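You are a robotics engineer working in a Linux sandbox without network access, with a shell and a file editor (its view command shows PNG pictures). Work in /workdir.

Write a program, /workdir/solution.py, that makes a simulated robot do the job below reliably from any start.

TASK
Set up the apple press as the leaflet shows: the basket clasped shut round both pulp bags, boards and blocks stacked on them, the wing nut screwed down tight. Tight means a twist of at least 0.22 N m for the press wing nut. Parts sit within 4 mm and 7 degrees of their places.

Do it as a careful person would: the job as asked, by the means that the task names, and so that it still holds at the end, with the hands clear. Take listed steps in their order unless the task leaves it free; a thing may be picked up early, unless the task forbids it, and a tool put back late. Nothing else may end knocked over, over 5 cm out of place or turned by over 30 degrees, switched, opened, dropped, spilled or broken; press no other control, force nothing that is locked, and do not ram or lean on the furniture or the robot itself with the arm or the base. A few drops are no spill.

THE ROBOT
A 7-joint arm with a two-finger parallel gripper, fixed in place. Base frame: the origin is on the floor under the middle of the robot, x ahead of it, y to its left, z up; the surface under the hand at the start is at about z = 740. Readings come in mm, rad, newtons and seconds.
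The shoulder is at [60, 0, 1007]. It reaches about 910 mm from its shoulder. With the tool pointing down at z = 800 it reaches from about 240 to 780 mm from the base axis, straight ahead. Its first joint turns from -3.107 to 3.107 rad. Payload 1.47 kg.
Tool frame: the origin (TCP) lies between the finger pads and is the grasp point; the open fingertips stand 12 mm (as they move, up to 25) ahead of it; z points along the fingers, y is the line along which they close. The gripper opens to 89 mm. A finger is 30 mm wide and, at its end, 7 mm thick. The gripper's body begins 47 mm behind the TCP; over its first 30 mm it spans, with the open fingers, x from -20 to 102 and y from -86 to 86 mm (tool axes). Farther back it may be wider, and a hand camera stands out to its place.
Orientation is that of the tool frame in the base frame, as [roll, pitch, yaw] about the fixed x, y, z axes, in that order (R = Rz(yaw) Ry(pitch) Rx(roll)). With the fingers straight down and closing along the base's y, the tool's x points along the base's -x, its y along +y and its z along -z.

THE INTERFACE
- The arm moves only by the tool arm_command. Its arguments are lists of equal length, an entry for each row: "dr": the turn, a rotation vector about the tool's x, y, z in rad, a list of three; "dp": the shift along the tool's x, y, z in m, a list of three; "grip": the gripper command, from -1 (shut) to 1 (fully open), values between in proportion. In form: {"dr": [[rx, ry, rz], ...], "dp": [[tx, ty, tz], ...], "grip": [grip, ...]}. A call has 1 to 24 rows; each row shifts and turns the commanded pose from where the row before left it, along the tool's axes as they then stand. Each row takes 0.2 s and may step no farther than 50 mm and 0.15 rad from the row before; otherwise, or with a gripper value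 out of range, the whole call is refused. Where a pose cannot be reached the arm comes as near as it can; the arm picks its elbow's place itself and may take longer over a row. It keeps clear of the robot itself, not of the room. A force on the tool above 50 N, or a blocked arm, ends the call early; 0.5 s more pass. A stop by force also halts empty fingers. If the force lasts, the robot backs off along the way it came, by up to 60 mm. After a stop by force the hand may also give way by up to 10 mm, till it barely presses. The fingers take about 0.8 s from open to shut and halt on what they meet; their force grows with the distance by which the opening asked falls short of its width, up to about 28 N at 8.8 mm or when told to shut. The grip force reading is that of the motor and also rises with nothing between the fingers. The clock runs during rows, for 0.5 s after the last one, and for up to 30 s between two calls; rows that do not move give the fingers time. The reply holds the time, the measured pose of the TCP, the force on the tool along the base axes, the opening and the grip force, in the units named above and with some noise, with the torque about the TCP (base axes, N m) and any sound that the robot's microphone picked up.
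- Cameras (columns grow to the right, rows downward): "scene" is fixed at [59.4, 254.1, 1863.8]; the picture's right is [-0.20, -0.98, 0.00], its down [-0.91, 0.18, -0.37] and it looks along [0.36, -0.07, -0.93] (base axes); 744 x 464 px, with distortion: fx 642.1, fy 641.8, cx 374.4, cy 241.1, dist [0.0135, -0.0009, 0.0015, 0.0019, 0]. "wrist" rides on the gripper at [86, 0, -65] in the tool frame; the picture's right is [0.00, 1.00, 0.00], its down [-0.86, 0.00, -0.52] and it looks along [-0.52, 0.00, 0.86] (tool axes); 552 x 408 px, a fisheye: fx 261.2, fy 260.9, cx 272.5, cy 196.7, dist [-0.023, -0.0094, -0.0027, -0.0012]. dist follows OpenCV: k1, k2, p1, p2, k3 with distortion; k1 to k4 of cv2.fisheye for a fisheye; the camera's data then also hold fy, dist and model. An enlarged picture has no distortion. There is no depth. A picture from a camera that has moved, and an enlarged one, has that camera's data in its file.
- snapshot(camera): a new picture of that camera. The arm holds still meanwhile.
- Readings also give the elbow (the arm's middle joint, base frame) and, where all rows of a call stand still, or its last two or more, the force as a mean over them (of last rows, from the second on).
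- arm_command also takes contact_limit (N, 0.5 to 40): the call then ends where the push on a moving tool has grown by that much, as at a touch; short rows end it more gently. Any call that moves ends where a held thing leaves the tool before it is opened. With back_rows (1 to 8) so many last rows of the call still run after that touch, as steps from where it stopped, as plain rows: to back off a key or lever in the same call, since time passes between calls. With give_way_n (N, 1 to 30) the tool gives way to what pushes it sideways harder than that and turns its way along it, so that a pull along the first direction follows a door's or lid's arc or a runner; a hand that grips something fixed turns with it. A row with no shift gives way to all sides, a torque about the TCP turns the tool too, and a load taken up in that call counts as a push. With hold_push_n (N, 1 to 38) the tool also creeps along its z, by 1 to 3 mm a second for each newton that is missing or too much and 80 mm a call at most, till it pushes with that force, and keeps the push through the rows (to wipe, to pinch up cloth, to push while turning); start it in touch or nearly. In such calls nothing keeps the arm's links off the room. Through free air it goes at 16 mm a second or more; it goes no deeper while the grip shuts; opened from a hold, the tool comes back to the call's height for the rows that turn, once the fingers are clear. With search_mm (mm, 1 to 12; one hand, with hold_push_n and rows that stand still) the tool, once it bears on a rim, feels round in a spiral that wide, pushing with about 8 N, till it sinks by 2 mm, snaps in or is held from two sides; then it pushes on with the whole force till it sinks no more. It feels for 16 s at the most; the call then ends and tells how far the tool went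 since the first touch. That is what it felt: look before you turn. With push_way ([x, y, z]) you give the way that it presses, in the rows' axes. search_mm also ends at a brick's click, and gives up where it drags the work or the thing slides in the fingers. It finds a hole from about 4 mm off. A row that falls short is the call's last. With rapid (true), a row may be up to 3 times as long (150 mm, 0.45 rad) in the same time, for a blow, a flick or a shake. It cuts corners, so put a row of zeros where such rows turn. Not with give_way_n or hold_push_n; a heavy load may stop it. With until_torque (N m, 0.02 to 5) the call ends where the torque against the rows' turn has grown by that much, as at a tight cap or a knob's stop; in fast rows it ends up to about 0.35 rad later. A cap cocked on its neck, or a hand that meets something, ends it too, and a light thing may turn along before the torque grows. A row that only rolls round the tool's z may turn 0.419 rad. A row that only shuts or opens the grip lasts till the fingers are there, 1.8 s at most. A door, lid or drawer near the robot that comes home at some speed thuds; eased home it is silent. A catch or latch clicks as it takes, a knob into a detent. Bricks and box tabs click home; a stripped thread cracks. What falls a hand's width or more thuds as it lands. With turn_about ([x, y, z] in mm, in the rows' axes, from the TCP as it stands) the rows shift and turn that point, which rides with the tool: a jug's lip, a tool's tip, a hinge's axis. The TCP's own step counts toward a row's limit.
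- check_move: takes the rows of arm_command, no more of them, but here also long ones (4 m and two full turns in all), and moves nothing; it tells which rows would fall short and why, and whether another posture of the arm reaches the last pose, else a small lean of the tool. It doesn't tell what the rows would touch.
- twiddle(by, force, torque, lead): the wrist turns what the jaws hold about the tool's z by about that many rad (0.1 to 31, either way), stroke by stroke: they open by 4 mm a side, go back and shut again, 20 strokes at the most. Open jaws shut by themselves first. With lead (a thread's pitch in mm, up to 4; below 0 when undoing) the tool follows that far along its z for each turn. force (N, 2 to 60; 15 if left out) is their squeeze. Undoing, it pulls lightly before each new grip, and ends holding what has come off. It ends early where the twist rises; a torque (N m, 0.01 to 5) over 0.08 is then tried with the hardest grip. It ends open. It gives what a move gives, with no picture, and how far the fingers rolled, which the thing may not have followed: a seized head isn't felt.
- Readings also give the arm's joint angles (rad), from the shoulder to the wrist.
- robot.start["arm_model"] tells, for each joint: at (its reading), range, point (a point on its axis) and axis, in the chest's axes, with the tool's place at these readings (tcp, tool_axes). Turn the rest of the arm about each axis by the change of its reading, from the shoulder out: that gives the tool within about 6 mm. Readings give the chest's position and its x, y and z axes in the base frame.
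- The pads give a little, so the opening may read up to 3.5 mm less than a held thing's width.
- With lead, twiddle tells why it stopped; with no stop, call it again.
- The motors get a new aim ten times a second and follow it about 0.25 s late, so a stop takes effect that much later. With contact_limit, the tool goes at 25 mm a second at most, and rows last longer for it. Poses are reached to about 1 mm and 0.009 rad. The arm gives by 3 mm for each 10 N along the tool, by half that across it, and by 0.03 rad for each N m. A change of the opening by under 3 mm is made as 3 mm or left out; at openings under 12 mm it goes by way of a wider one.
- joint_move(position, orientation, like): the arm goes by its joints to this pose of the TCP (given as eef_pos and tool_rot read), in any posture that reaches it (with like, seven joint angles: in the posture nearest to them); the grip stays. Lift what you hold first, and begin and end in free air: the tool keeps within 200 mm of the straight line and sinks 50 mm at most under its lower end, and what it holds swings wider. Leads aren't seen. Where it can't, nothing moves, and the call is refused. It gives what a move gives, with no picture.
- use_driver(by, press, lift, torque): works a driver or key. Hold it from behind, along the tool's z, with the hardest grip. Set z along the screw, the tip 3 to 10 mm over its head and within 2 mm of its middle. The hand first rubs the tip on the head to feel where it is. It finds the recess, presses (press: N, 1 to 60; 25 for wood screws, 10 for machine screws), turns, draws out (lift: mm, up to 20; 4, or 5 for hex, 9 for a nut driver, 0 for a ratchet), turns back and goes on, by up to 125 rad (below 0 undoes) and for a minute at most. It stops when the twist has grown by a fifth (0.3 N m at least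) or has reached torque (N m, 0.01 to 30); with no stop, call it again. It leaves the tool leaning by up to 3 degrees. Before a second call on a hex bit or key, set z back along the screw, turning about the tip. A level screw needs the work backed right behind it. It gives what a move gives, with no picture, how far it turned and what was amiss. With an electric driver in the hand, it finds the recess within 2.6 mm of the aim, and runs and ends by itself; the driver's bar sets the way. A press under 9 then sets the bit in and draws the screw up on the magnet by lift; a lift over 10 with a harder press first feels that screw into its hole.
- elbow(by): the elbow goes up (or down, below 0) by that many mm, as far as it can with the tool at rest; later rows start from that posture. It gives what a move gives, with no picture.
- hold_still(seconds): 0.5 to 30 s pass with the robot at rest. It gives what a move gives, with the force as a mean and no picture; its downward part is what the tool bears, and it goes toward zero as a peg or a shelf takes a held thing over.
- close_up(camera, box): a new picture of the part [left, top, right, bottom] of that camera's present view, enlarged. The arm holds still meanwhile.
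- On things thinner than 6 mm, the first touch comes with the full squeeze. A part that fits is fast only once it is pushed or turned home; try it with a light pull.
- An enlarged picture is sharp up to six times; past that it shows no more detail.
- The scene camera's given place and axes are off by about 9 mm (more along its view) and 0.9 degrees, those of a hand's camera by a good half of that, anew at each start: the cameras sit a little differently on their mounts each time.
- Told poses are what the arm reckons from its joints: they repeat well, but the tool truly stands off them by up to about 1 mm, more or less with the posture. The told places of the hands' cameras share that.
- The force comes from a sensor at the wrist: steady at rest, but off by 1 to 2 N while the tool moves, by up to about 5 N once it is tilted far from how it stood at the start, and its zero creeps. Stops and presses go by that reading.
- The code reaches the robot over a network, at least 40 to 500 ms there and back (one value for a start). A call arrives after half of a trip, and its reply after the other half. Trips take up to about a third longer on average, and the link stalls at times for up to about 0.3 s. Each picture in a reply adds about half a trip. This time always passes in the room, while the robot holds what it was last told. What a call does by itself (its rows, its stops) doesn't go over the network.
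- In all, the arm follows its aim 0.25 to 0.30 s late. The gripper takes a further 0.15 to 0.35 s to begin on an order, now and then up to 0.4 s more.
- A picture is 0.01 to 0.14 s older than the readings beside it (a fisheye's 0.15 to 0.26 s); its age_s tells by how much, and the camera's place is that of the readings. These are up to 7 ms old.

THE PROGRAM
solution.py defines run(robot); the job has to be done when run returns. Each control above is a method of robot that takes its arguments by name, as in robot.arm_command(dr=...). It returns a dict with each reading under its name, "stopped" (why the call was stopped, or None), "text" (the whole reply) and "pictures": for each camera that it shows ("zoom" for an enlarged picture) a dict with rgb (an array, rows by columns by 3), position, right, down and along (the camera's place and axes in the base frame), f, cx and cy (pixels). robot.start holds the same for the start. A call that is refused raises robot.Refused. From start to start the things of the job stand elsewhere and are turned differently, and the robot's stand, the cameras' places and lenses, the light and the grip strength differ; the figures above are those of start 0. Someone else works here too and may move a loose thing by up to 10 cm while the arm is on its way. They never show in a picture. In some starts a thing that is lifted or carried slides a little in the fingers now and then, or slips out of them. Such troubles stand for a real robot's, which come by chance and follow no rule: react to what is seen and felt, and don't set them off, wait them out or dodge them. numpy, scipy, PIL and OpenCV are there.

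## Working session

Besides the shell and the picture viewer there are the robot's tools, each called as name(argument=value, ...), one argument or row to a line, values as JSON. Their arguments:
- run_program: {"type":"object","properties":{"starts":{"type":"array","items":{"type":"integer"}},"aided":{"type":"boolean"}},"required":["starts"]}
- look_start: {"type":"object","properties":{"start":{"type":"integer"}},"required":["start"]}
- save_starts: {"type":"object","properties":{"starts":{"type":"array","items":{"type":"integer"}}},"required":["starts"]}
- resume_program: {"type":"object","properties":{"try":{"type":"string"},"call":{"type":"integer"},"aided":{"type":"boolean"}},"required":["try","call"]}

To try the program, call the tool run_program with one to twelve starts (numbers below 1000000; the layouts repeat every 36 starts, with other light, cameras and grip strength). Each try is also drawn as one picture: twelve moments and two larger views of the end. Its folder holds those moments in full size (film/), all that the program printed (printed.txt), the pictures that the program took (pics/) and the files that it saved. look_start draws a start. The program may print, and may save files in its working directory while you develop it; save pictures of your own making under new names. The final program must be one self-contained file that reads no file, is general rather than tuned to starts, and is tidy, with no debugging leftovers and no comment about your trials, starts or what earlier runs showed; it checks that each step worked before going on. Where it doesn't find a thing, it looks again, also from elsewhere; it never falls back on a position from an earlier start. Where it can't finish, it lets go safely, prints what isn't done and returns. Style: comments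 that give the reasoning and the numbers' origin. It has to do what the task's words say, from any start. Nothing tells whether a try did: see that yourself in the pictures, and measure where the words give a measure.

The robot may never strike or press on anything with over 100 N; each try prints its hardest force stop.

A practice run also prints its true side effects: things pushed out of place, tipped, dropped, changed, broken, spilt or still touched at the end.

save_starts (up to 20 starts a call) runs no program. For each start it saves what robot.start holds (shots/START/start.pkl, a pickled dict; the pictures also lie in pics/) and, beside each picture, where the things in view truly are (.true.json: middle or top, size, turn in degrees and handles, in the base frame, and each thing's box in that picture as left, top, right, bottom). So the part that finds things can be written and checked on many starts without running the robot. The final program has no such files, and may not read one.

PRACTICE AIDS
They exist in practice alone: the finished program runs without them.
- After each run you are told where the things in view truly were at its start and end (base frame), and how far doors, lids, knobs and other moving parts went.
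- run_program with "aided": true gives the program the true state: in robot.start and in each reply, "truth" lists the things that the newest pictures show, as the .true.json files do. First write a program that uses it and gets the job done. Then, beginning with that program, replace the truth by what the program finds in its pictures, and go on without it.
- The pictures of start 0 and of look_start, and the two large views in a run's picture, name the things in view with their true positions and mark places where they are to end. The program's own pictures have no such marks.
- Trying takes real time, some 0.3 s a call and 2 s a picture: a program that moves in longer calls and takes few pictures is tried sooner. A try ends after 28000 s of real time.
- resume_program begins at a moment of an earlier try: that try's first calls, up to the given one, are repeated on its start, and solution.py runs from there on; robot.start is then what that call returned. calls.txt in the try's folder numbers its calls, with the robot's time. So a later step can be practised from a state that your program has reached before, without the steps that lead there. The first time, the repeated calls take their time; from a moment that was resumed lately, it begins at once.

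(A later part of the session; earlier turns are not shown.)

```bash
cd /workdir; cat src/e_eyes.py src/f_find.py
```

```text
from d_arm import *  # build: drop


# ---------------------------------------------------------------- the hand camera

WOOD, IRON, BLACK, STEEL, BARE = range(5)
TABLE = 740.0


def ramp(value, none, full):
    return np.clip((value - none) / (full - none), 0, 1)


def table_colour(view, like=None):
    """The usual tones of the table round the spot under a camera: of all that shows there, or all like that."""
    around = np.mgrid[-240:241:10, -240:241:10].reshape(2, -1).T + view.T[:2, 3]
    pixels = view.pixels(apply(inv(view.T), level(around[norm(around, axis=1) > 330], TABLE)))
    column, row = pixels[view.holds(pixels)].astype(int).T
    tones = view.tones[row, column]
    if like is not None:
        tones = tones[norm(tones[:, 1:] - like[1:], axis=1) < 0.15]
    return np.median(tones, axis=0) if len(tones) > 100 else like


def materials(view):
    """Per pixel, how far it looks like each material, judged against the bare table's tones."""
    light, red, blue = np.moveaxis(view.tones - view.bare, 2, 0)
    # In these units bags are 0.4 warmer than the table and wood 0.5 to 1; red paint is 0.8 redder or
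    # more and the boards 0.5; the plate is 0.8 darker and, unlike a shadow, 0.35 cooler.
    warm, iron = red - blue, ramp(red, 0.55, 0.8)
    cool = ramp(warm, -0.08, -0.22)
    return np.dstack([ramp(warm, 0.12, 0.3) * (1 - iron), iron, ramp(light, -0.3, -0.55) * cool,
                      np.maximum(cool, ramp(light, 0.2, 0.35) * (warm < 0.15)) * (light > -0.4),
                      ramp(np.abs(warm + 0.04), 0.3, 0.2)]).astype(np.float32)


def term(view, shape, place, screens=()):
    """A Fit term from poses in the base frame: place(x) for the shape, (shape, pose) pairs for the screens."""
    back = inv(view.T)
    return view, shape, lambda x: back @ place(x), [(other, back @ U) for other, U in screens]


def settle(views, shape, T, others=(), slide=4.0, twist=5.0, rise=0.01):
    """Fits a thing that rests on a level support, within about slide mm, twist degrees and rise mm: (pose, Fit)."""
    pivot = apply(T, shape.middle)

    def moved(x):
        return nudged(T, pivot, x[:3], (0, 0, rad(x[3])))

    fit = Fit([term(view, shape, moved, others) for view in views], [slide, slide, rise, twist],
              2.5 * max(slide, rad(twist) * shape.radius / 2))
    return moved(fit.x), fit


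class Eyes:
    """Takes pictures with the hand camera and learns how it truly sits on its mount."""

    def __init__(self, robot, arm):
        self.robot, self.arm = robot, arm
        self.mount = inv(arm.T) @ View(robot.start["pictures"]["wrist"]).told
        self.nudge, self.bare, self.fingers = np.eye(4), None, []
        self.first = self._view(robot.start["pictures"]["wrist"])
        self.bare = table_colour(self.first)

    def _view(self, picture):
        view = View(picture)
        # The told places of camera and TCP differ by about 1 mm, and it is the TCP's that moves go by.
        view.tool, view.gap = pose(self.arm.T[:3, 3], (view.told @ inv(self.mount))[:3, :3]), self.arm.gap
        view.told = view.tool @ self.mount
        view.number = KEEP({**picture, 'arm': self.arm.T}, view.gap)  # build: drop
        return self.frame(view)

    def frame(self, view):
        """Gives a view its true camera pose as far as known, a mask of what the hand covers, and its materials."""
        fingers, palm = jaws(view.gap)
        view.T = view.told @ self.nudge
        view.covered = cv2.dilate(view.silhouette(fingers + palm, inv(self.mount @ self.nudge)), np.ones((7, 7)))
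        view.bare = self.bare if view.fisheye is None else table_colour(view, self.bare)
        view.materials = materials(view)
        return view

    def look(self):
        return self._view(self.robot.snapshot(camera="wrist")["pictures"]["wrist"])

    def zoom(self, points):
        """An enlarged picture of points in the base frame, with a border of 12 fisheye pixels."""
        size = np.array(self.first.rgb.shape[1::-1])
        pixels = self.first.pixels(apply(inv(self.arm.T @ self.mount @ self.nudge), points)).clip(0, size)
        # Nothing shows below the palm's edge.
        palm = self.first.pixels(apply(inv(self.mount @ self.nudge), [(25, 0, -47)]))[0, 1]
        pixels[:, 1] = np.minimum(pixels[:, 1], palm)
        # Enlarging is sharp up to six times, that is down to a box of 92 pixels.
        half = np.clip(np.ptp(pixels, axis=0).max() / 2 + 12, 46, 180)
        middle = ((pixels.min(0) + pixels.max(0)) / 2).clip(half, size - half)
        return self._view(self.robot.close_up(camera="wrist", box=np.r_[middle - half, middle + half].astype(int).tolist())
                          ["pictures"]["zoom"])

    def facing(self, target, yaw, tilt, distance):
        """The tool pose that has the target in the middle of the picture, that far from the camera."""
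        R = pointing(yaw, tilt)
        return pose(target - R @ apply(self.mount, (0, 0, distance)), R)

    def _finger_terms(self, nudge):
        return [(view, shape, lambda x: inv(self.mount @ nudge(x)), ()) for view, shape in self.fingers]

    def calibrate_on_fingers(self):
        """Finds the camera's place on the hand from the fingers at three openings."""
        for gap in (16, 44, FULL_GAP):
            fingers, palm = jaws(self.arm.jaws(gap))
            view = self.zoom(apply(self.arm.T, np.concatenate(fingers)))
            view.covered[:] = 0
            self.fingers.append((view, Shape([(layer, DARK) for layer in fingers], fillers=palm, step=1.5)))
        # The mount is off by about 5 mm and half a degree; along the view it may be several times that.
        starts = [pose((0, 0, z)) for z in (-21, -14, -7, 0, 7, 14, 21)]
        fits = [Fit(self._finger_terms(lambda x: start @ pose(x[:3], x[3:])), [4, 4, 4, 0.006, 0.006, 0.006], 12)
                for start in starts]
        start, fit = max(zip(starts, fits), key=lambda entry: entry[1].support)
        self.nudge = start @ pose(fit.x[:3], fit.x[3:])
        LOG("fingers", self.nudge[:3, 3], turn_of(self.nudge) * 200, f"{fit.support:.2f}")  # build: drop

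    def calibrate_on_pan(self, views, T):
        """Finds the camera's turn from views of the pan from several sides; returns the pan's pose and the Fit."""
        for share in (1.0, 0.3):
            nudge, start = self.nudge, T

            def turned(x):
                # Turning about the fingertips leaves what they have shown untouched.
                return nudge @ nudged(np.eye(4), apply(inv(self.mount @ nudge), 20 * UP), x[:3], x[3:6])

            def moved(x):
                return shifted(start, x[6:9]) @ flat(0, 0, 0, x[9])

            terms = [(view, SHAPE["pan"], lambda x, view=view: inv(view.told @ turned(x)) @ moved(x), ()) for view in views]
            spread = share * np.array([0.6, 0.6, 1.5, 0.01, 0.01, 0.01, 3, 3, 2, 0.04])
            fit = Fit(terms + self._finger_terms(turned), spread, 10 * share)
            self.nudge, T = turned(fit.x), moved(fit.x)
        LOG("pan", self.nudge[:3, 3], turn_of(self.nudge) * 200, T[:3, 3], f"{np.degrees(yaw_of(T)):.1f} {fit.support:.2f}")  # build: drop
        return T, fit
from e_eyes import *  # build: drop


# ---------------------------------------------------------------- finding things

MATERIAL = dict(pan=IRON, basket=WOOD, bag=WOOD, holder=WOOD, board=WOOD, nut=IRON, plate=BLACK, block=WOOD, clasp=STEEL)
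CELL = 2.5


class Thing:
    """Something on the table; a clasp also knows the holder that it stands in."""

    def __init__(self, kind, T, holder=None):
        self.kind, self.shape, self.T, self.holder = kind, SHAPE[kind], T, holder

    @property
    def middle(self):
        return apply(self.T, self.shape.middle)

    @property
    def bulk(self):
        return PAN_BULK if self.kind == "pan" else self.shape, self.T


def slices(shape, rest):
    """(height, mask) for cuts through a resting shape, near its top and foot if it is tall, round its middle."""
    corners, middle = apply(rest, shape.corners), apply(rest, shape.middle)
    half = int(norm((corners - middle)[:, :2], axis=1).max() / CELL) + 5
    grid = np.mgrid[-half:half + 1, -half:half + 1].reshape(2, -1).T * CELL + middle[:2]
    heights = np.arange(corners[:, 2].min() + 1, corners[:, 2].max(), 2.0)
    masks = np.zeros((len(heights), len(grid)), np.float32)
    for mask, height in zip(masks, heights):
        points = apply(inv(rest), level(grid, height))
        for faces in shape.faces:
            mask[(points @ faces[:, :3].T + faces[:, 3]).max(1) < 0] = 1
    broad = np.flatnonzero(masks.sum(1) > 0.6 * masks.sum(1).max())
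    ends = (broad[0], broad[-1]) if broad[-1] - broad[0] > 12 else (broad[-1],)
    return [(heights[k], masks[k].reshape(2 * half + 1, -1)) for k in ends]


class Chart:
    """What several views agree to lie over each cell of a patch of the table, at any height."""

    def __init__(self, views, table, low, high):
        self.views, self.table, self.low, self.high = views, table, np.array(low, float), high
        self.size = tuple(((np.array(high) - low) / CELL).astype(int))
        self.grid = np.indices(self.size).reshape(2, -1).T * CELL + self.low
        self.layers, self.region = {}, np.ones(self.size, bool)

    def table_top(self):
        """The cells of the largest bare area, with the gaps that things on it leave filled in."""
        bare = cv2.morphologyEx((self.layer(0)[..., BARE] > 0.6).astype(np.uint8), cv2.MORPH_OPEN, np.ones((7, 7)))
        _, labels, stats, _ = cv2.connectedComponentsWithStats(bare)
        top = np.pad(labels == 1 + stats[1:, cv2.CC_STAT_AREA].argmax(), 50)
        # A closing by 110 mm spans the pan.
        grown = cv2.distanceTransform((~top).astype(np.uint8), cv2.DIST_L2, 5) < 110 / CELL
        return (cv2.distanceTransform(grown.astype(np.uint8), cv2.DIST_L2, 5) > 105 / CELL)[50:-50, 50:-50]

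    def leave_out(self, pan, stands):
        """Leaves out the pan, and what lies under or behind the stands, where print and shadows mimic parts."""
        self.region &= (norm(self.grid - pan.T[:2, 3], axis=1) > 92).reshape(self.size)
        for stand in stands:
            local = apply(inv(stand.T), level(self.grid, self.table))[:, :2]
            behind = local[:, 1] > 0 if inv(stand.T)[1, 3] < 0 else local[:, 1] < 194
            self.region &= ~(behind & (np.abs(local[:, 0]) < 230)).reshape(self.size)

    def layer(self, height):
        """The materials at that height over the table; steep, near views count most, since they see tops."""
        height = 5 * round(height / 5)
        if height not in self.layers:
            total, weights = 0, 1e-3
            for view in self.views:
                points = level(self.grid, self.table + height)
                pixels = view.pixels(apply(inv(view.T), points))
                steep = (view.T[2, 3] - points[:, 2]) / norm(points - view.T[:3, 3], axis=1)
                weight = (view.holds(pixels) * steep ** 6).reshape(*self.size, 1).astype(np.float32)
                column, row = np.rint(pixels).astype(int).clip(0, np.array(view.rgb.shape[1::-1]) - 1).T
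                total = total + weight * view.materials[row, column].reshape(*self.size, -1)
                weights = weights + weight
            self.layers[height] = total / weights
        return self.layers[height]

    def candidates(self, kind, rest, count):
        """The best poses for a kind of thing: its material inside its outline, and not round it."""
        shape = PAN_BULK if kind == "pan" else SHAPE[kind]
        cuts, yaws = slices(shape, rest), range(0, 360, 8)
        scores = np.zeros((len(yaws), *self.size), np.float32)
        for height, inside in cuts:
            ring = cv2.dilate(inside, cv2.getStructuringElement(cv2.MORPH_ELLIPSE, (7, 7))) - inside
            pattern = (inside / inside.sum() - 0.8 * ring / ring.sum()) / len(cuts)
            layer = self.layer(height)[..., MATERIAL[kind]].copy()
            for score, yaw in zip(scores, yaws):
                turned = cv2.warpAffine(pattern, cv2.getRotationMatrix2D((len(pattern) // 2,) * 2, yaw, 1), pattern.shape)
                score += cv2.filter2D(layer, -1, turned, borderType=cv2.BORDER_CONSTANT)
        best, found = scores.max(0), []
        peaks = np.argwhere((best == cv2.dilate(best, np.ones((9, 9)))) & (best > 0.25) & self.region)
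        for i, j in sorted(peaks.tolist(), key=lambda peak: -best[peak[0], peak[1]])[:count]:
            turned = flat(0, 0, self.table, rad(yaws[scores[:, i, j].argmax()])) @ rest
            place = self.low + CELL * np.array([i, j]) - apply(turned, shape.middle)[:2]
            found.append(shifted(turned, (*place, 0)))
        return found


def contrast(thing, views, known):
    """The share of a thing's silhouette that shows its material, less the share of a rim round it."""
    sums = np.zeros((2, 2))
    for view in views:
        inside = view.silhouette(thing.bulk[0].solids, inv(view.T) @ thing.T)
        width = 2 * int(np.ceil(6 * view.f / norm(thing.middle - view.T[:3, 3]))) + 1
        rim = cv2.dilate(inside, np.ones((width, width))) - cv2.dilate(inside, np.ones((3, 3)))
        for other in known:
            if norm(other.middle - thing.middle) < 250:
                rim[view.silhouette(other.bulk[0].solids, inv(view.T) @ other.T) > 0] = 0
        for total, mask in zip(sums, (inside, rim)):
            values = view.materials[mask > view.covered, MATERIAL[thing.kind]]
            total += values.sum(), len(values)
    return (sums[:, 0] / (sums[:, 1] + 1)) @ (1, -1)


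def rate(thing, views, known, **play):
    """Settles a thing on the edges in the views and tells how well it matches: over 1 if true, under 0.8 if not."""
    thing.T, fit = settle(views, thing.shape, thing.T, [other.bulk for other in known], **play)
    thing.why = contrast(thing, views, known), fit.support  # build: drop
    return contrast(thing, views, known) + 0.7 * fit.support


def steepest(views, place, count):
    """The views that show a place most nearly from above."""
    showing = [view for view in views if view.holds(view.pixels(apply(inv(view.T), [place])))[0]]
    return sorted(showing, key=lambda view: norm(view.T[:2, 3] - place[:2]))[:count]


def crowded(thing, others, depth):
    """Whether a thing would lie that deep in one of the others."""
    return (any(norm(thing.middle - other.middle) < 15 for other in others)
            or clearance(thing.shape, thing.T, [other.bulk for other in others]) < -depth)


def pick_out(chart, wanted, known):
    """Things whose colour and edges both match and that lie clear of the known ones and of each other.

    wanted holds (kind, how many, the poses in which it may rest) triples.
    """
    rated = []
    for kind, count, rests in wanted:
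        for T in [T for rest in rests for T in chart.candidates(kind, rest, 20)]:
            thing = Thing(kind, T)
            views = steepest(chart.views, thing.middle, 3)
            if views and not crowded(thing, known, 8) and contrast(thing, views, known) > 0.25:
                rated.append((rate(thing, views, known), thing))
    found, left = [], {kind: count for kind, count, _ in wanted}
    for rating, thing in sorted(rated, key=lambda entry: -entry[0]):
        if not crowded(thing, known + found, 3):
            LOG("  found" if left[thing.kind] and rating > 0.8 else "  passed", thing.kind, thing.middle, f"{np.degrees(yaw_of(thing.T)):.0f} lean {np.degrees(lean_of(thing.T)):.0f}", np.array(thing.why) * 100, round(rating, 2)) if rating > 0.65 else 0  # build: drop
            if left[thing.kind] and rating > 0.8:
                left[thing.kind] -= 1
                found.append(thing)
    return found


def line_maps(view, blur):
    """For eight directions, how much more the edges near each pixel run that way than any other."""
    dx, dy = (cv2.Sobel(view.tones, cv2.CV_32F, *order) / 8 for order in ((1, 0), (0, 1)))
    doubled = cv2.GaussianBlur(np.dstack([(dx * dx - dy * dy).sum(2), 2 * (dx * dy).sum(2)]), (0, 0), 1.5)
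    size = norm(doubled, axis=2)
    # Saturating low lets the faint rim of a foot plate count as much as print.
    strength = size / (size + 0.01 ** 2) * view.holds(np.indices(size.shape)[::-1].reshape(2, -1).T, 8).reshape(size.shape)
    angle = np.arctan2(doubled[..., 1], doubled[..., 0])
    maps = np.array([strength * np.maximum(0, -np.cos(angle - k * np.pi / 4)) ** 4 for k in range(8)], np.float32)
    return np.array([cv2.GaussianBlur(one, (0, 0), blur) for one in maps - maps.mean(0)])


def line_scores(views, maps, places, table):
    """For each (x, y, yaw) of a stand, how well the rims of its board and foot run along edges of the pictures."""
    rims = np.array([[(-210, 0, 2), (-210, 150, 264), (210, 150, 264), (210, 0, 2), (-210, 0, 2)],
                     [(-210, 0, 2), (-210, 194, 2), (210, 194, 2), (210, 0, 2), (-210, 0, 2)]], float)
    runs = np.diff(rims, axis=1).reshape(-1, 3)
    points = np.concatenate([rims[:, :-1].reshape(-1, 3) + share * runs for share in np.arange(0.1, 1, 0.16)])
    along = np.tile(runs / 200, (6, 1))
    cos, sin = np.cos(places[:, 2:]), np.sin(places[:, 2:])
    ends = [np.dstack([p[:, 0] * cos - p[:, 1] * sin + places[:, :1], p[:, 0] * sin + p[:, 1] * cos + places[:, 1:2],
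                       p[:, 2] + table + 0 * cos]).reshape(-1, 3) for p in (points, points + along)]
    total = 0
    for view, lines in zip(views, maps):
        first, second = (view.pixels(apply(inv(view.T), end)) for end in ends)
        direction = np.rint(np.arctan2(*(second - first).T[::-1]) * 8 / np.pi).astype(int) % 8
        column, row = first.astype(int).clip(0, np.array(lines.shape[:0:-1]) - 1).T
        total = total + lines[direction, row, column] * view.holds(first)
    return total.reshape(len(places), -1).mean(1)


def find_stands(chart, views):
    """The two leaflet stands, which have the table's colour and so are found by their long edges alone."""
    shape, chance, found = SHAPE["stand"], np.random.default_rng(0), []
    spots = chart.grid.reshape(*chart.size, 2)[::10, ::10][chart.region[::10, ::10]]
    spots = spots[norm(spots, axis=1) > 600]
    maps = {blur: [line_maps(view, blur) for view in views] for blur in (6, 4, 2.5, 1.5)}
    for _ in range(2):
        places = np.array([(*spot - apply(flat(0, 0, 0, yaw), shape.middle)[:2], yaw)
                           for spot in spots for yaw in rad(np.arange(0, 360, 6))])
        for blur, spread, keep in ((6, 0, 600), (4, 12, 300), (2.5, 6, 100), (1.5, 3, 16)):
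            if spread:
                places = np.repeat(places, 20, axis=0)
                places += chance.normal(size=places.shape) * spread * np.array([1, 1, 0.005])
            scores = np.concatenate([line_scores(views, maps[blur], batch, chart.table)
                                     for batch in np.array_split(places, len(places) // 2000 + 1)])
            places = places[np.argsort(-scores)]
            # One survivor per neighbourhood keeps the candidates diverse.
            places = places[np.sort(np.unique(np.round(places / (50, 50, 0.25)), axis=0, return_index=True)[1])[:keep]]
        T, fit = max((settle(views, shape, flat(x, y, chart.table, yaw), slide=4, twist=1.5) for x, y, yaw in places),
                     key=lambda entry: entry[1].support * np.sqrt(entry[1].count))
        LOG("  stand", T[:3, 3], f"{np.degrees(yaw_of(T)):.0f} {fit.support:.2f} {fit.count:.0f}")  # build: drop
        found.append(Thing("stand", T))
        # Two stands cannot overlap, and searching beside the first keeps it from crowding out the second.
        spots = spots[norm(spots - found[0].middle[:2], axis=1) > 380]
    return found


def turn_of_keys(views, T):
    """The pan's pose turned so that its keys lie where the views show least of the red floor."""
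    keys = level(np.c_[np.r_[-72:-51:3, 54:73:3], np.zeros(14)], 47)

    def redness(U):
        pixels = [view.pixels(apply(inv(view.T) @ U, keys)) for view in views]
        return np.mean([view.tones[row, column, :2].sum() for view, some in zip(views, pixels)
                        for column, row in some[view.holds(some)].astype(int)])

    return min((T @ flat(0, 0, 0, yaw) for yaw in rad(np.arange(180))), key=redness)
```

```bash
cd /workdir; cat src/g_plan.py src/h_scout.py
```

```text
from f_find import *  # build: drop


# ---------------------------------------------------------------- grasps and ways

# T is the tool's pose in the part's frame; skew is how the part turns to the jaws as they close.
Grasp = collections.namedtuple("Grasp", "cost T width opening skew", defaults=[np.eye(4)])
Plan = collections.namedtuple("Plan", "cost grasp goal drop")

LET_GO = 6.0  # mm by which the jaws open to let go
LIFT = 30.0  # mm straight up after a grasp: a clasp stands 20 deep in its holder


def grasp(cost, tip, yaw, tilt, width, play):
    """A grasp in the part's frame, from where the middle of the fingertips is once they have closed."""
    R = pointing(yaw, tilt)
    return Grasp(cost, pose(tip - fingertip(width) * R[:, 2], R), width, min(width + 2 * play, FULL_GAP))


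def corner_grasp(cost, corner, yaw, tilt, width, play):
    """A slanting grasp from where the middle of the pads' leading corner is, which is rounded by 4 mm."""
    return grasp(cost, corner + pointing(yaw, tilt) @ (-11 * np.sign(tilt), 0, 4), yaw, tilt, width, play)


def pad_below(x, z, tilt, top):
    """The x of a 1 mm grid of pad points that lie under top, for a fingertip at x, z tilted toward +x."""
    across, up = np.meshgrid(np.arange(-14.5, 15), np.arange(1.5, 38))
    low = z + across * np.sin(tilt) + up * np.cos(tilt) < top
    return (x + across * np.cos(tilt) - up * np.sin(tilt))[low]


@functools.cache
def grasps(kind):
    """The ways to hold a part. They tilt only within the fingers' plane, and cost more the less pad bears."""
    top, found = HEIGHT[kind], []
    tilts = rad([0, 8, -8, 15, -15, 22, -22, 30, -30, 38, -38, 45, -45, 52, -52, 60, -60])
    for side, tilt in itertools.product((1, -1), tilts):
        yaw, lowest, toward = (1 - side) * np.pi / 2, 15 * abs(np.sin(tilt)), side * np.sign(tilt)
        if kind == "basket":
            for off in rad([0, 21, -21, 42, -42]):
                tip = (-58 * np.sin(off), 58 * np.cos(off), top - 20)
                found.append(grasp(2 * off ** 2, tip, yaw + off, tilt, 10, 8))
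        elif kind in ("bag", "board"):
            # The inner finger has to pass beside the spindle, so the grip is off the middle.
            r, depths, enough = (52, (14, 19), 380) if kind == "bag" else (53.2, (6, 8, 10), 210)
            for x, depth in itertools.product((-34, -29, -25, -21, 0, 21, 25, 29, 34), depths):
                touch = pad_below(x, top - depth, side * tilt, top)
                near = np.abs(touch).min()
                width = np.sqrt(r ** 2 - near ** 2) - 8
                weak = (near / 14) ** 2 + 6 * max(0, 1 - (np.abs(touch) < 48).sum() / enough)
                found.append(grasp(weak, (x, 8 + width / 2, top - depth), yaw, tilt, width, 7))
        elif kind == "block":
            for x, height in itertools.product((-30, -26, 0, 26, 30), (8, 11, 13)):
                found.append(grasp((x / 40) ** 2 + height / 12, (x, 0, max(height, lowest + 2)), yaw, tilt, 24, 7))
        elif kind == "clasp":
            # By its edges, so that the camera sees both prongs. A corner grasp also takes it where it lies.
            if abs(tilt) < rad(25):
                found.append(grasp(0, (0, 0, top - 10), yaw, tilt, 20, 7))
            else:
                found.append(corner_grasp(3, (-2.5 * toward, 0, 38), yaw, tilt, 20, 7))
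        elif kind == "plate" and abs(tilt) < rad(35) and side > 0:
            found += [grasp(4 * tilt ** 2, (0, 0, 6.5 + lowest), rad(a), tilt, 27.6, 7) for a in range(0, 360, 30)]
        elif kind == "nut" and abs(tilt) < rad(35):
            found.append(grasp(4 * tilt ** 2, (0, 0, max(7, lowest + 2)), yaw, tilt, 31, 7))
    return found


@functools.cache
def fetching_grasps(kind):
    """More ways to hold a part, good enough to fetch it from the end of the arm's reach or to roll it upright."""
    found = list(grasps(kind))
    middling = [g for g in found if kind in ("bag", "board", "block") and abs(apply(g.T, fingertip(g.width) * UP)[0]) < 1]
    for g, yaw, roll in itertools.product(middling, rad([0, 15, -15, 30, -30]), rad([0, 8, -8])):
        skew = nudged(np.eye(4), apply(g.T, fingertip(g.width) * UP), np.zeros(3), (roll, 0, yaw))
        opening = min(g.opening + 60 * abs(yaw) + 30 * abs(roll), FULL_GAP)
        if (yaw or roll) and clearance(hand(round(opening)), skew @ g.T, [(SHAPE[kind], np.eye(4))], 4) > 3.5:
            found.append(Grasp(g.cost + 6 * yaw ** 2 + 60 * roll ** 2, g.T, g.width, opening, skew))
    if kind == "block":
        # By its ends and aslant, so that a quarter turn in the fingers' plane rolls it over.
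        for yaw, tilt in itertools.product(rad([90, -90]), rad([35, -35, 45, -45, 55, -55, 125, -125, 135, -135, 145, -145])):
            found.append(grasp(4, SHAPE[kind].middle - 3 * pointing(yaw, tilt)[:, 2], yaw, tilt, 84, 7))
    return found


def drop_for(g, goal, fixed, most):
    """How far above its goal a part has to be let go for the opening hand to keep 2 mm clear, or None."""
    def clear(drop):
        T = shifted(goal @ g.T, drop * UP)
        return all(clearance(hand(round(gap)), T, fixed, 2) >= 2 for gap in (g.width, g.width + LET_GO))

    if clear(0):
        return 0.0
    if not clear(most):
        return None
    low, high = 0.0, most
    while high - low > 1:
        low, high = (low, (low + high) / 2) if clear((low + high) / 2) else ((low + high) / 2, high)
    return high


class Planner:
    """Finds grasps and ways among obstacles, given as (shape, pose) pairs, that the arm can follow."""

    def __init__(self, reach, table, obstacles):
        self.reach, self.table, self.obstacles = reach, table, obstacles
        # A map of heights in 5 mm cells, with everything grown sideways by two cells.
        top = np.full((520, 520), table, np.float32)
        for shape, T in obstacles:
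            points = apply(T, shape.skin)
            np.maximum.at(top, self._cells(points), points[:, 2])
        self.top = cv2.dilate(top, cv2.getStructuringElement(cv2.MORPH_ELLIPSE, (5, 5)))

    @staticmethod
    def _cells(points):
        cells = (points[..., :2] / 5 + 260).astype(int).clip(0, 519)
        return cells[..., 0], cells[..., 1]

    def headroom(self, T, body):
        """How far the points of body, in the frame T, are above whatever lies under them."""
        points = apply(T, body)
        return (points[:, 2] - self.top[self._cells(points)]).min()

    def within_reach(self, T, lift=lambda T: 0):
        """T, raised by lift(T) and drawn in toward the shoulder as far as the arm needs; or None."""
        bearing = self.reach.bearing(T[:3, 3])
        for inward in range(0, 300, 10):
            U = shifted(T, -inward * np.array([np.cos(bearing), np.sin(bearing), 0]))
            U = shifted(U, lift(U) * UP)
            if self.reach.slack(U) > 12 and self.reach.joints(U, 0.05) is not None:
                return U
        return None

    def perch(self, T, gap, height):
        """A pose in reach near T with the hand at least that high over the table and clear of all; or None."""
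        body = hand(round(gap)).skin
        return self.within_reach(T, lambda U: max(0, 25 - self.headroom(U, body), self.table + height - apply(U, body)[:, 2].min()))

    def _strain(self, T, gap, leeway):
        """A cost for holding the tool at T, or None if that or the pose leeway from it is out of reach."""
        if T[2, 2] > -0.47 or abs(T[2, 1]) > 0.45 or apply(T, hand(round(gap)).corners)[:, 2].min() < self.table - 1:
            return None
        joints = self.reach.joints(T)
        if joints is None or self.reach.joints(shifted(T, leeway)) is None:
            return None
        # A hand that leans back from its camera sees the work from above, which is better. It also
        # costs to stretch the arm, to straighten the wrist and to turn it near its end.
        tilt = heading(T)[1]
        return (tilt ** 2 * (1 if tilt > 0 else 3) + max(0, 40 - self.reach.slack(T)) / 15
                + max(0, 0.3 - abs(joints[5])) * 6 + max(0, abs(joints[6]) - 2.4) * 2)

    def plan(self, thing, choice, goals, leeway, fixed, most_drop):
        """The best Plan to take a thing by a grasp of the choice and lower it to one of the goals, or None.

        It must also be able to hover leeway off the goal, among the fixed obstacles there.
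        """
        best, options = None, []
        for g in choice:
            take = thing.T @ g.skew @ g.T
            strain = self._strain(take, g.width, LIFT * UP)
            if strain is not None:
                options.append((g.cost + strain, g, take))
        for cost, g, take in sorted(options, key=lambda option: option[0]):
            if best and cost >= best.cost:
                break
            room = min(clearance(hand(round(gap)), shifted(take, up * UP), self.obstacles, 12)
                       for gap, up in ((g.width, 0), (g.opening, 0), (g.opening, 20), (g.opening, 45)))
            for goal in goals if room > 2.5 else ():
                strain = self._strain(goal @ g.T, g.width, leeway)
                if strain is None or best and cost + 12 / room + strain >= best.cost + 1:
                    continue
                drop = drop_for(g, goal, fixed, most_drop)
                if drop is not None:
                    total = cost + 12 / room - 1 + strain + 0.08 * drop
                    if best is None or total < best.cost:
                        best = Plan(total, g, goal, drop)
        return best

    def route(self, start, end, body, margin, height):
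        """Poses about 20 mm apart from start to end, as low and short as can be, or None.

        The points of body keep margin over all obstacles and height over the table. The way leaves and
        arrives straight up and down where it has to. Low ways keep a fall short if a part slips out.
        """
        joints = [self.reach.joints(T, 0.02) for T in (start, end)]
        if joints[0] is None or joints[1] is None:
            return None
        # The wrist cannot turn round and round, so its angles at both ends tell which way to turn.
        change = joints[1] - joints[0]
        spin = change[0] - change[6] + wrap(heading(end)[0] - heading(start)[0] - change[0] + change[6])
        unspun = flat(0, 0, 0, -spin) @ end
        first, last = start[:2, 3], end[:2, 3]
        bends = [(first + last) / 2]
        if norm(last - first) > 100:
            bends += [*arc(90, n=6, at=first)[1:], *arc(130, n=10, at=last)[1:], *arc(220, n=10, at=last)[1:]]
        ways = []
        for bend in bends:
            legs = norm(bend - first), norm(last - bend)
            count = int(max(sum(legs) / 20, abs(spin) / 0.12, norm(turn_of(inv(start) @ unspun)) / 0.12)) + 1
            way = []
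            for share in np.linspace(0, 1, count + 1):
                T = flat(0, 0, 0, share * spin) @ between(start, unspun, share)
                T[:2, 3] = [np.interp(share * sum(legs), np.cumsum([0, *legs]), xs) for xs in zip(first, bend, last)]
                low = apply(T, body)[:, 2].min() - self.table
                way.append(shifted(T, max(margin - self.headroom(T, body), height - low) * UP))
            # Rising a step early and sinking a step late clears what lies between two poses.
            heights = np.array([T[2, 3] for T in way])
            heights = np.pad(heights, 1, "edge")[np.arange(count + 1)[:, None] + (0, 1, 2)].max(1)
            heights[[0, -1]] = np.maximum(heights[[0, -1]], (start[2, 3], end[2, 3]))
            for T, z in zip(way, heights):
                T[2, 3] = z
            length = sum(legs) + np.abs(np.diff([start[2, 3], *heights, end[2, 3]])).sum() / 2
            ways.append((length * (heights.mean() - min(start[2, 3], end[2, 3]) + 120), way))
        for _, way in sorted(ways, key=lambda entry: entry[0]):
            if all(self.reach.slack(T) > 8 for T in way) and all(self.reach.joints(T, 0.02) is not None for T in way):
                return [*way, end]
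        return None
from g_plan import *  # build: drop


# ---------------------------------------------------------------- knowing where things are

COUNTS = dict(basket=2, bag=2, holder=1, clasp=2, board=2, nut=1, plate=1, block=4)
ALOFT = 280.0  # a height over the table that clears the spindle (215 mm) and the stands (264 mm)


def rolled(kind, T, turn):
    """The pose of a part that has rolled over from T, by a turn in its own frame, and rests as low as before."""
    shape = SHAPE[kind]
    U = T @ nudged(np.eye(4), shape.middle, np.zeros(3), turn)
    return shifted(U, (apply(T, shape.corners)[:, 2].min() - apply(U, shape.corners)[:, 2].min()) * UP)


class Unfinished(Exception):
    """The job cannot go on."""


class Lost(Exception):
    """A thing is not where it was thought to be."""

    def __init__(self, thing):
        self.thing = thing


class Scout:
    """Keeps track of the stands, the loose parts, and the press with the parts that already sit in it."""

    def __init__(self, robot):
        self.arm = Arm(robot)
        self.eyes, self.reach = Eyes(robot, self.arm), self.arm.reach
        self.table, self.home, self.ground = TABLE, None, None
        self.stands, self.loose, self.press = [], [], []
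        # How each kind of part may rest on the table; a clasp cannot stand without its holder.
        self.rests = {kind: [np.eye(4)] for kind in COUNTS} | dict(clasp=[rolled("clasp", np.eye(4), (0, np.pi / 2, 0))])

    @property
    def pan(self):
        return self.press[0]

    def others(self, but=None):
        return [other for other in self.stands + self.loose + self.press if other is not but]

    def planner(self, but=None):
        return Planner(self.reach, self.table, [other.bulk for other in self.others(but)])

    def solids(self, but=None):
        """All things as (shape, pose) pairs, with the pan as the hollow thing that it is."""
        return [(other.shape, other.T) for other in self.others(but)]

    def travel(self, T, height=ALOFT):
        """Brings the empty hand to T, at least that high over the table on the way."""
        way = self.planner().route(self.arm.aim, T, hand(round(self.arm.gap)).skin, 25, height)
        if way is None or self.arm.go(*way, step=45, turn=0.14, rest=2):
            raise Unfinished("the hand found no free way")

    def outlook(self, bearing, r, tilt):
        """A pose 360 mm over the table, well above the stands, with the camera on the far side."""
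        return pose((*self.reach.shoulder[:2] + r * np.array([np.cos(bearing), np.sin(bearing)]), TABLE + 360),
                    pointing(bearing, tilt))

    def sweep(self, bearings):
        """Fisheye views by turns of the near and the far part of the table."""
        views = []
        for bearing, (r, tilt) in zip(rad(bearings), itertools.cycle([(350, 0.55), (510, 0.8)])):
            self.travel(self.outlook(bearing, r, tilt))
            views.append(self.eyes.look())
        return views

    def circle(self, place, sides):
        """Brings the camera to face a place from each of the sides that is in reach, pausing at each."""
        planner = self.planner()
        for side in sides:
            poses = [self.eyes.facing(place, self.reach.bearing(place) + side, tilt, 360) for tilt in (0, 0.15, 0.3, 0.45)]
            T = planner.perch(next((T for T in poses if self.reach.slack(T) > 20), poses[-1]), self.arm.gap, ALOFT)
            if T is not None:
                self.travel(T)
                yield

    def chart(self, views):
        """A Chart of the views; the first one also finds the table's outline."""
        if self.ground is None:
            spots = np.array([view.T[:2, 3] for view in views])
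            chart = Chart(views, self.table, spots.min(0) - 430, spots.max(0) + 430)
            self.ground = chart.low, chart.high, chart.table_top()
        low, high, top = self.ground
        chart = Chart(views, self.table, low, high)
        chart.region = top.copy()
        return chart

    def learn_pan(self, views):
        """Finds the pan and views it from four sides, which also tells the table's height and the camera's turn."""
        pans = pick_out(self.chart(views), [("pan", 1, [np.eye(4)])], self.stands)
        if not pans:
            raise Unfinished("the pan was not found")
        T = pans[0].T
        self.press = pans
        views = [self.eyes.zoom(apply(T, SHAPE["pan"].corners)) for _ in self.circle(apply(T, 70 * UP), (-2.3, -0.8, 0.8, 2.3))]
        T, fit = self.eyes.calibrate_on_pan(views, turn_of_keys(views, settle(views, SHAPE["pan"], T, twist=0.1)[0]))
        if len(views) < 3 or fit.support < 0.4:
            raise Unfinished("the pan could not be measured")
        self.pan.T, self.home, self.table = T, T, T[2, 3]

    def gather(self, views):
        """Adds the missing parts that the views show."""
        chart = self.chart(views)
        chart.leave_out(self.pan, self.stands)
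        known = collections.Counter(thing.kind for thing in self.others())
        known["clasp"] += 2 * (not known["holder"])
        wanted = [(kind, count - known[kind], self.rests[kind]) for kind, count in COUNTS.items() if count > known[kind]]
        found = pick_out(chart, wanted, self.others())
        self.loose += found
        for holder in (thing for thing in found if thing.kind == "holder"):
            self.loose += [Thing("clasp", holder.T @ flat(x, 0, 4), holder) for x in (-25, 25)]

    def survey(self):
        self.eyes.calibrate_on_fingers()
        # The arm starts with its elbow aside and its camera toward itself; all plans assume the elbow up.
        if not any(self.arm.swing(self.outlook(bearing, r, 0.3)) for r in (470, 540, 400) for bearing in (0, 0.4, -0.4)):
            raise Unfinished("the arm could not raise its elbow")
        views = self.sweep(np.linspace(-42, 94, 9))
        self.learn_pan(views)
        views = [self.eyes.frame(view) for view in views]
        self.stands = find_stands(self.chart(views), views[1::2])
        self.gather(views)

    def forget(self, thing):
        self.loose = [other for other in self.loose if thing not in (other, other.holder)]

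    def search(self, place):
        """Looks round a place from three sides, and brings what is known of the things there up to date."""
        self.arm.jaws(FULL_GAP)
        views = [self.eyes.look() for _ in self.circle(place, (-1.2, 0, 1.2))]
        if self.pan_gone(views):
            self.learn_pan(views)
        for thing in [thing for thing in self.loose if not thing.holder and norm(thing.middle - place) < 170]:
            if rate(thing, views, self.others(thing), slide=2, twist=2) < 0.8:
                self.forget(thing)
        self.gather(views)

    def sight(self, thing, view, slide):
        """Measures a loose part, or the holder that it stands in."""
        seen = thing.holder or thing
        before, screens = seen.T, [other.bulk for other in self.others(seen)]
        starts = [before] + [rolled("block", before, (np.pi / 2, 0, 0))] * (len(self.rests[seen.kind]) > 1)
        seen.T, fit = max((settle([view], seen.shape, T, screens, slide, slide) for T in starts),
                          key=lambda entry: entry[1].support)
        LOG("sight", seen.kind, seen.middle, seen.middle - apply(before, seen.shape.middle), f"{contrast(seen, [view], self.others(seen)):.2f} {fit.support:.2f}"); TRUE(self, seen, view)  # build: drop
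        for rider in self.loose:
            if rider.holder is seen:
                rider.T = seen.T @ inv(before) @ rider.T
        # Colours shift in the hand's own shade, so well matching edges are proof enough.
        unseen = fit.support < 0.45 and contrast(seen, [view], self.others(seen)) + 0.7 * fit.support < 0.85
        if unseen or lean_of(inv(before) @ seen.T) > 1:
            raise Lost(seen)

    def free_spots(self, thing):
        """Places on the table in easy reach, the roomy ones near a thing first."""
        low, _, top = self.ground
        inland = cv2.distanceTransform(np.pad(top, 1).astype(np.uint8), cv2.DIST_L2, 5)[1:-1, 1:-1] * CELL > 70
        spots = np.argwhere(inland[::10, ::10]) * 10 * CELL + low
        spots = spots[np.abs(norm(spots - self.reach.shoulder[:2], axis=1) - 480) < 140]
        taken = np.concatenate([apply(other.T, other.bulk[0].skin)[:, :2] for other in self.others(thing)])
        room = KDTree(taken).query(spots)[0] - norm((thing.shape.corners - thing.shape.middle)[:, :2], axis=1).max()
        order = np.argsort(norm(spots - thing.middle[:2], axis=1) - 6 * np.minimum(room, 60))
        return spots[order[room[order] > 15]]

    def fit_press(self, views, screens, kinds):
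        """Fits the pan and the parts in it as one body; returns the pan's pose and the Fit.

        Its height and turn were measured from four sides and only a little is left to them, while the
        arm's own error shifts it by a millimetre or so from one posture to the next.
        """
        start = shifted(self.home, (self.pan.T - self.home)[:3, 3] * (1, 1, 0))

        def moved(x):
            return shifted(start, x[:3]) @ flat(0, 0, 0, x[3])

        terms = [term(view, part.shape, lambda x, U=inv(self.pan.T) @ part.T: moved(x) @ U,
                      screens + [(other.shape, other.T) for other in self.press if other is not part])
                 for view in views for part in self.press if part.kind in kinds]
        fit = Fit(terms, [1.5, 1.5, 0.5, 0.002], 5)
        LOG("  press", moved(fit.x)[:3, 3], fit.x * (1, 1, 1, 57), f"{fit.support:.2f} n{fit.count:.0f}")  # build: drop
        return moved(fit.x), fit

    def pan_gone(self, views):
        """Whether the views show enough of the pan's place to tell that it is not there."""
        fit = self.fit_press(views, [other.bulk for other in self.loose + self.stands], ["pan"])[1]
        return fit.count > 150 and fit.support < 0.25

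    def find_press(self, views, thing, kinds):
        """Moves the press to where pictures show it, which also show a part that is being put in."""
        T, fit = self.fit_press(views, [(thing.shape, thing.T)], kinds)
        if fit.support < 0.2:
            raise Lost(self.pan)
        change = T @ inv(self.pan.T)
        for part in self.press:
            part.T = change @ part.T
```

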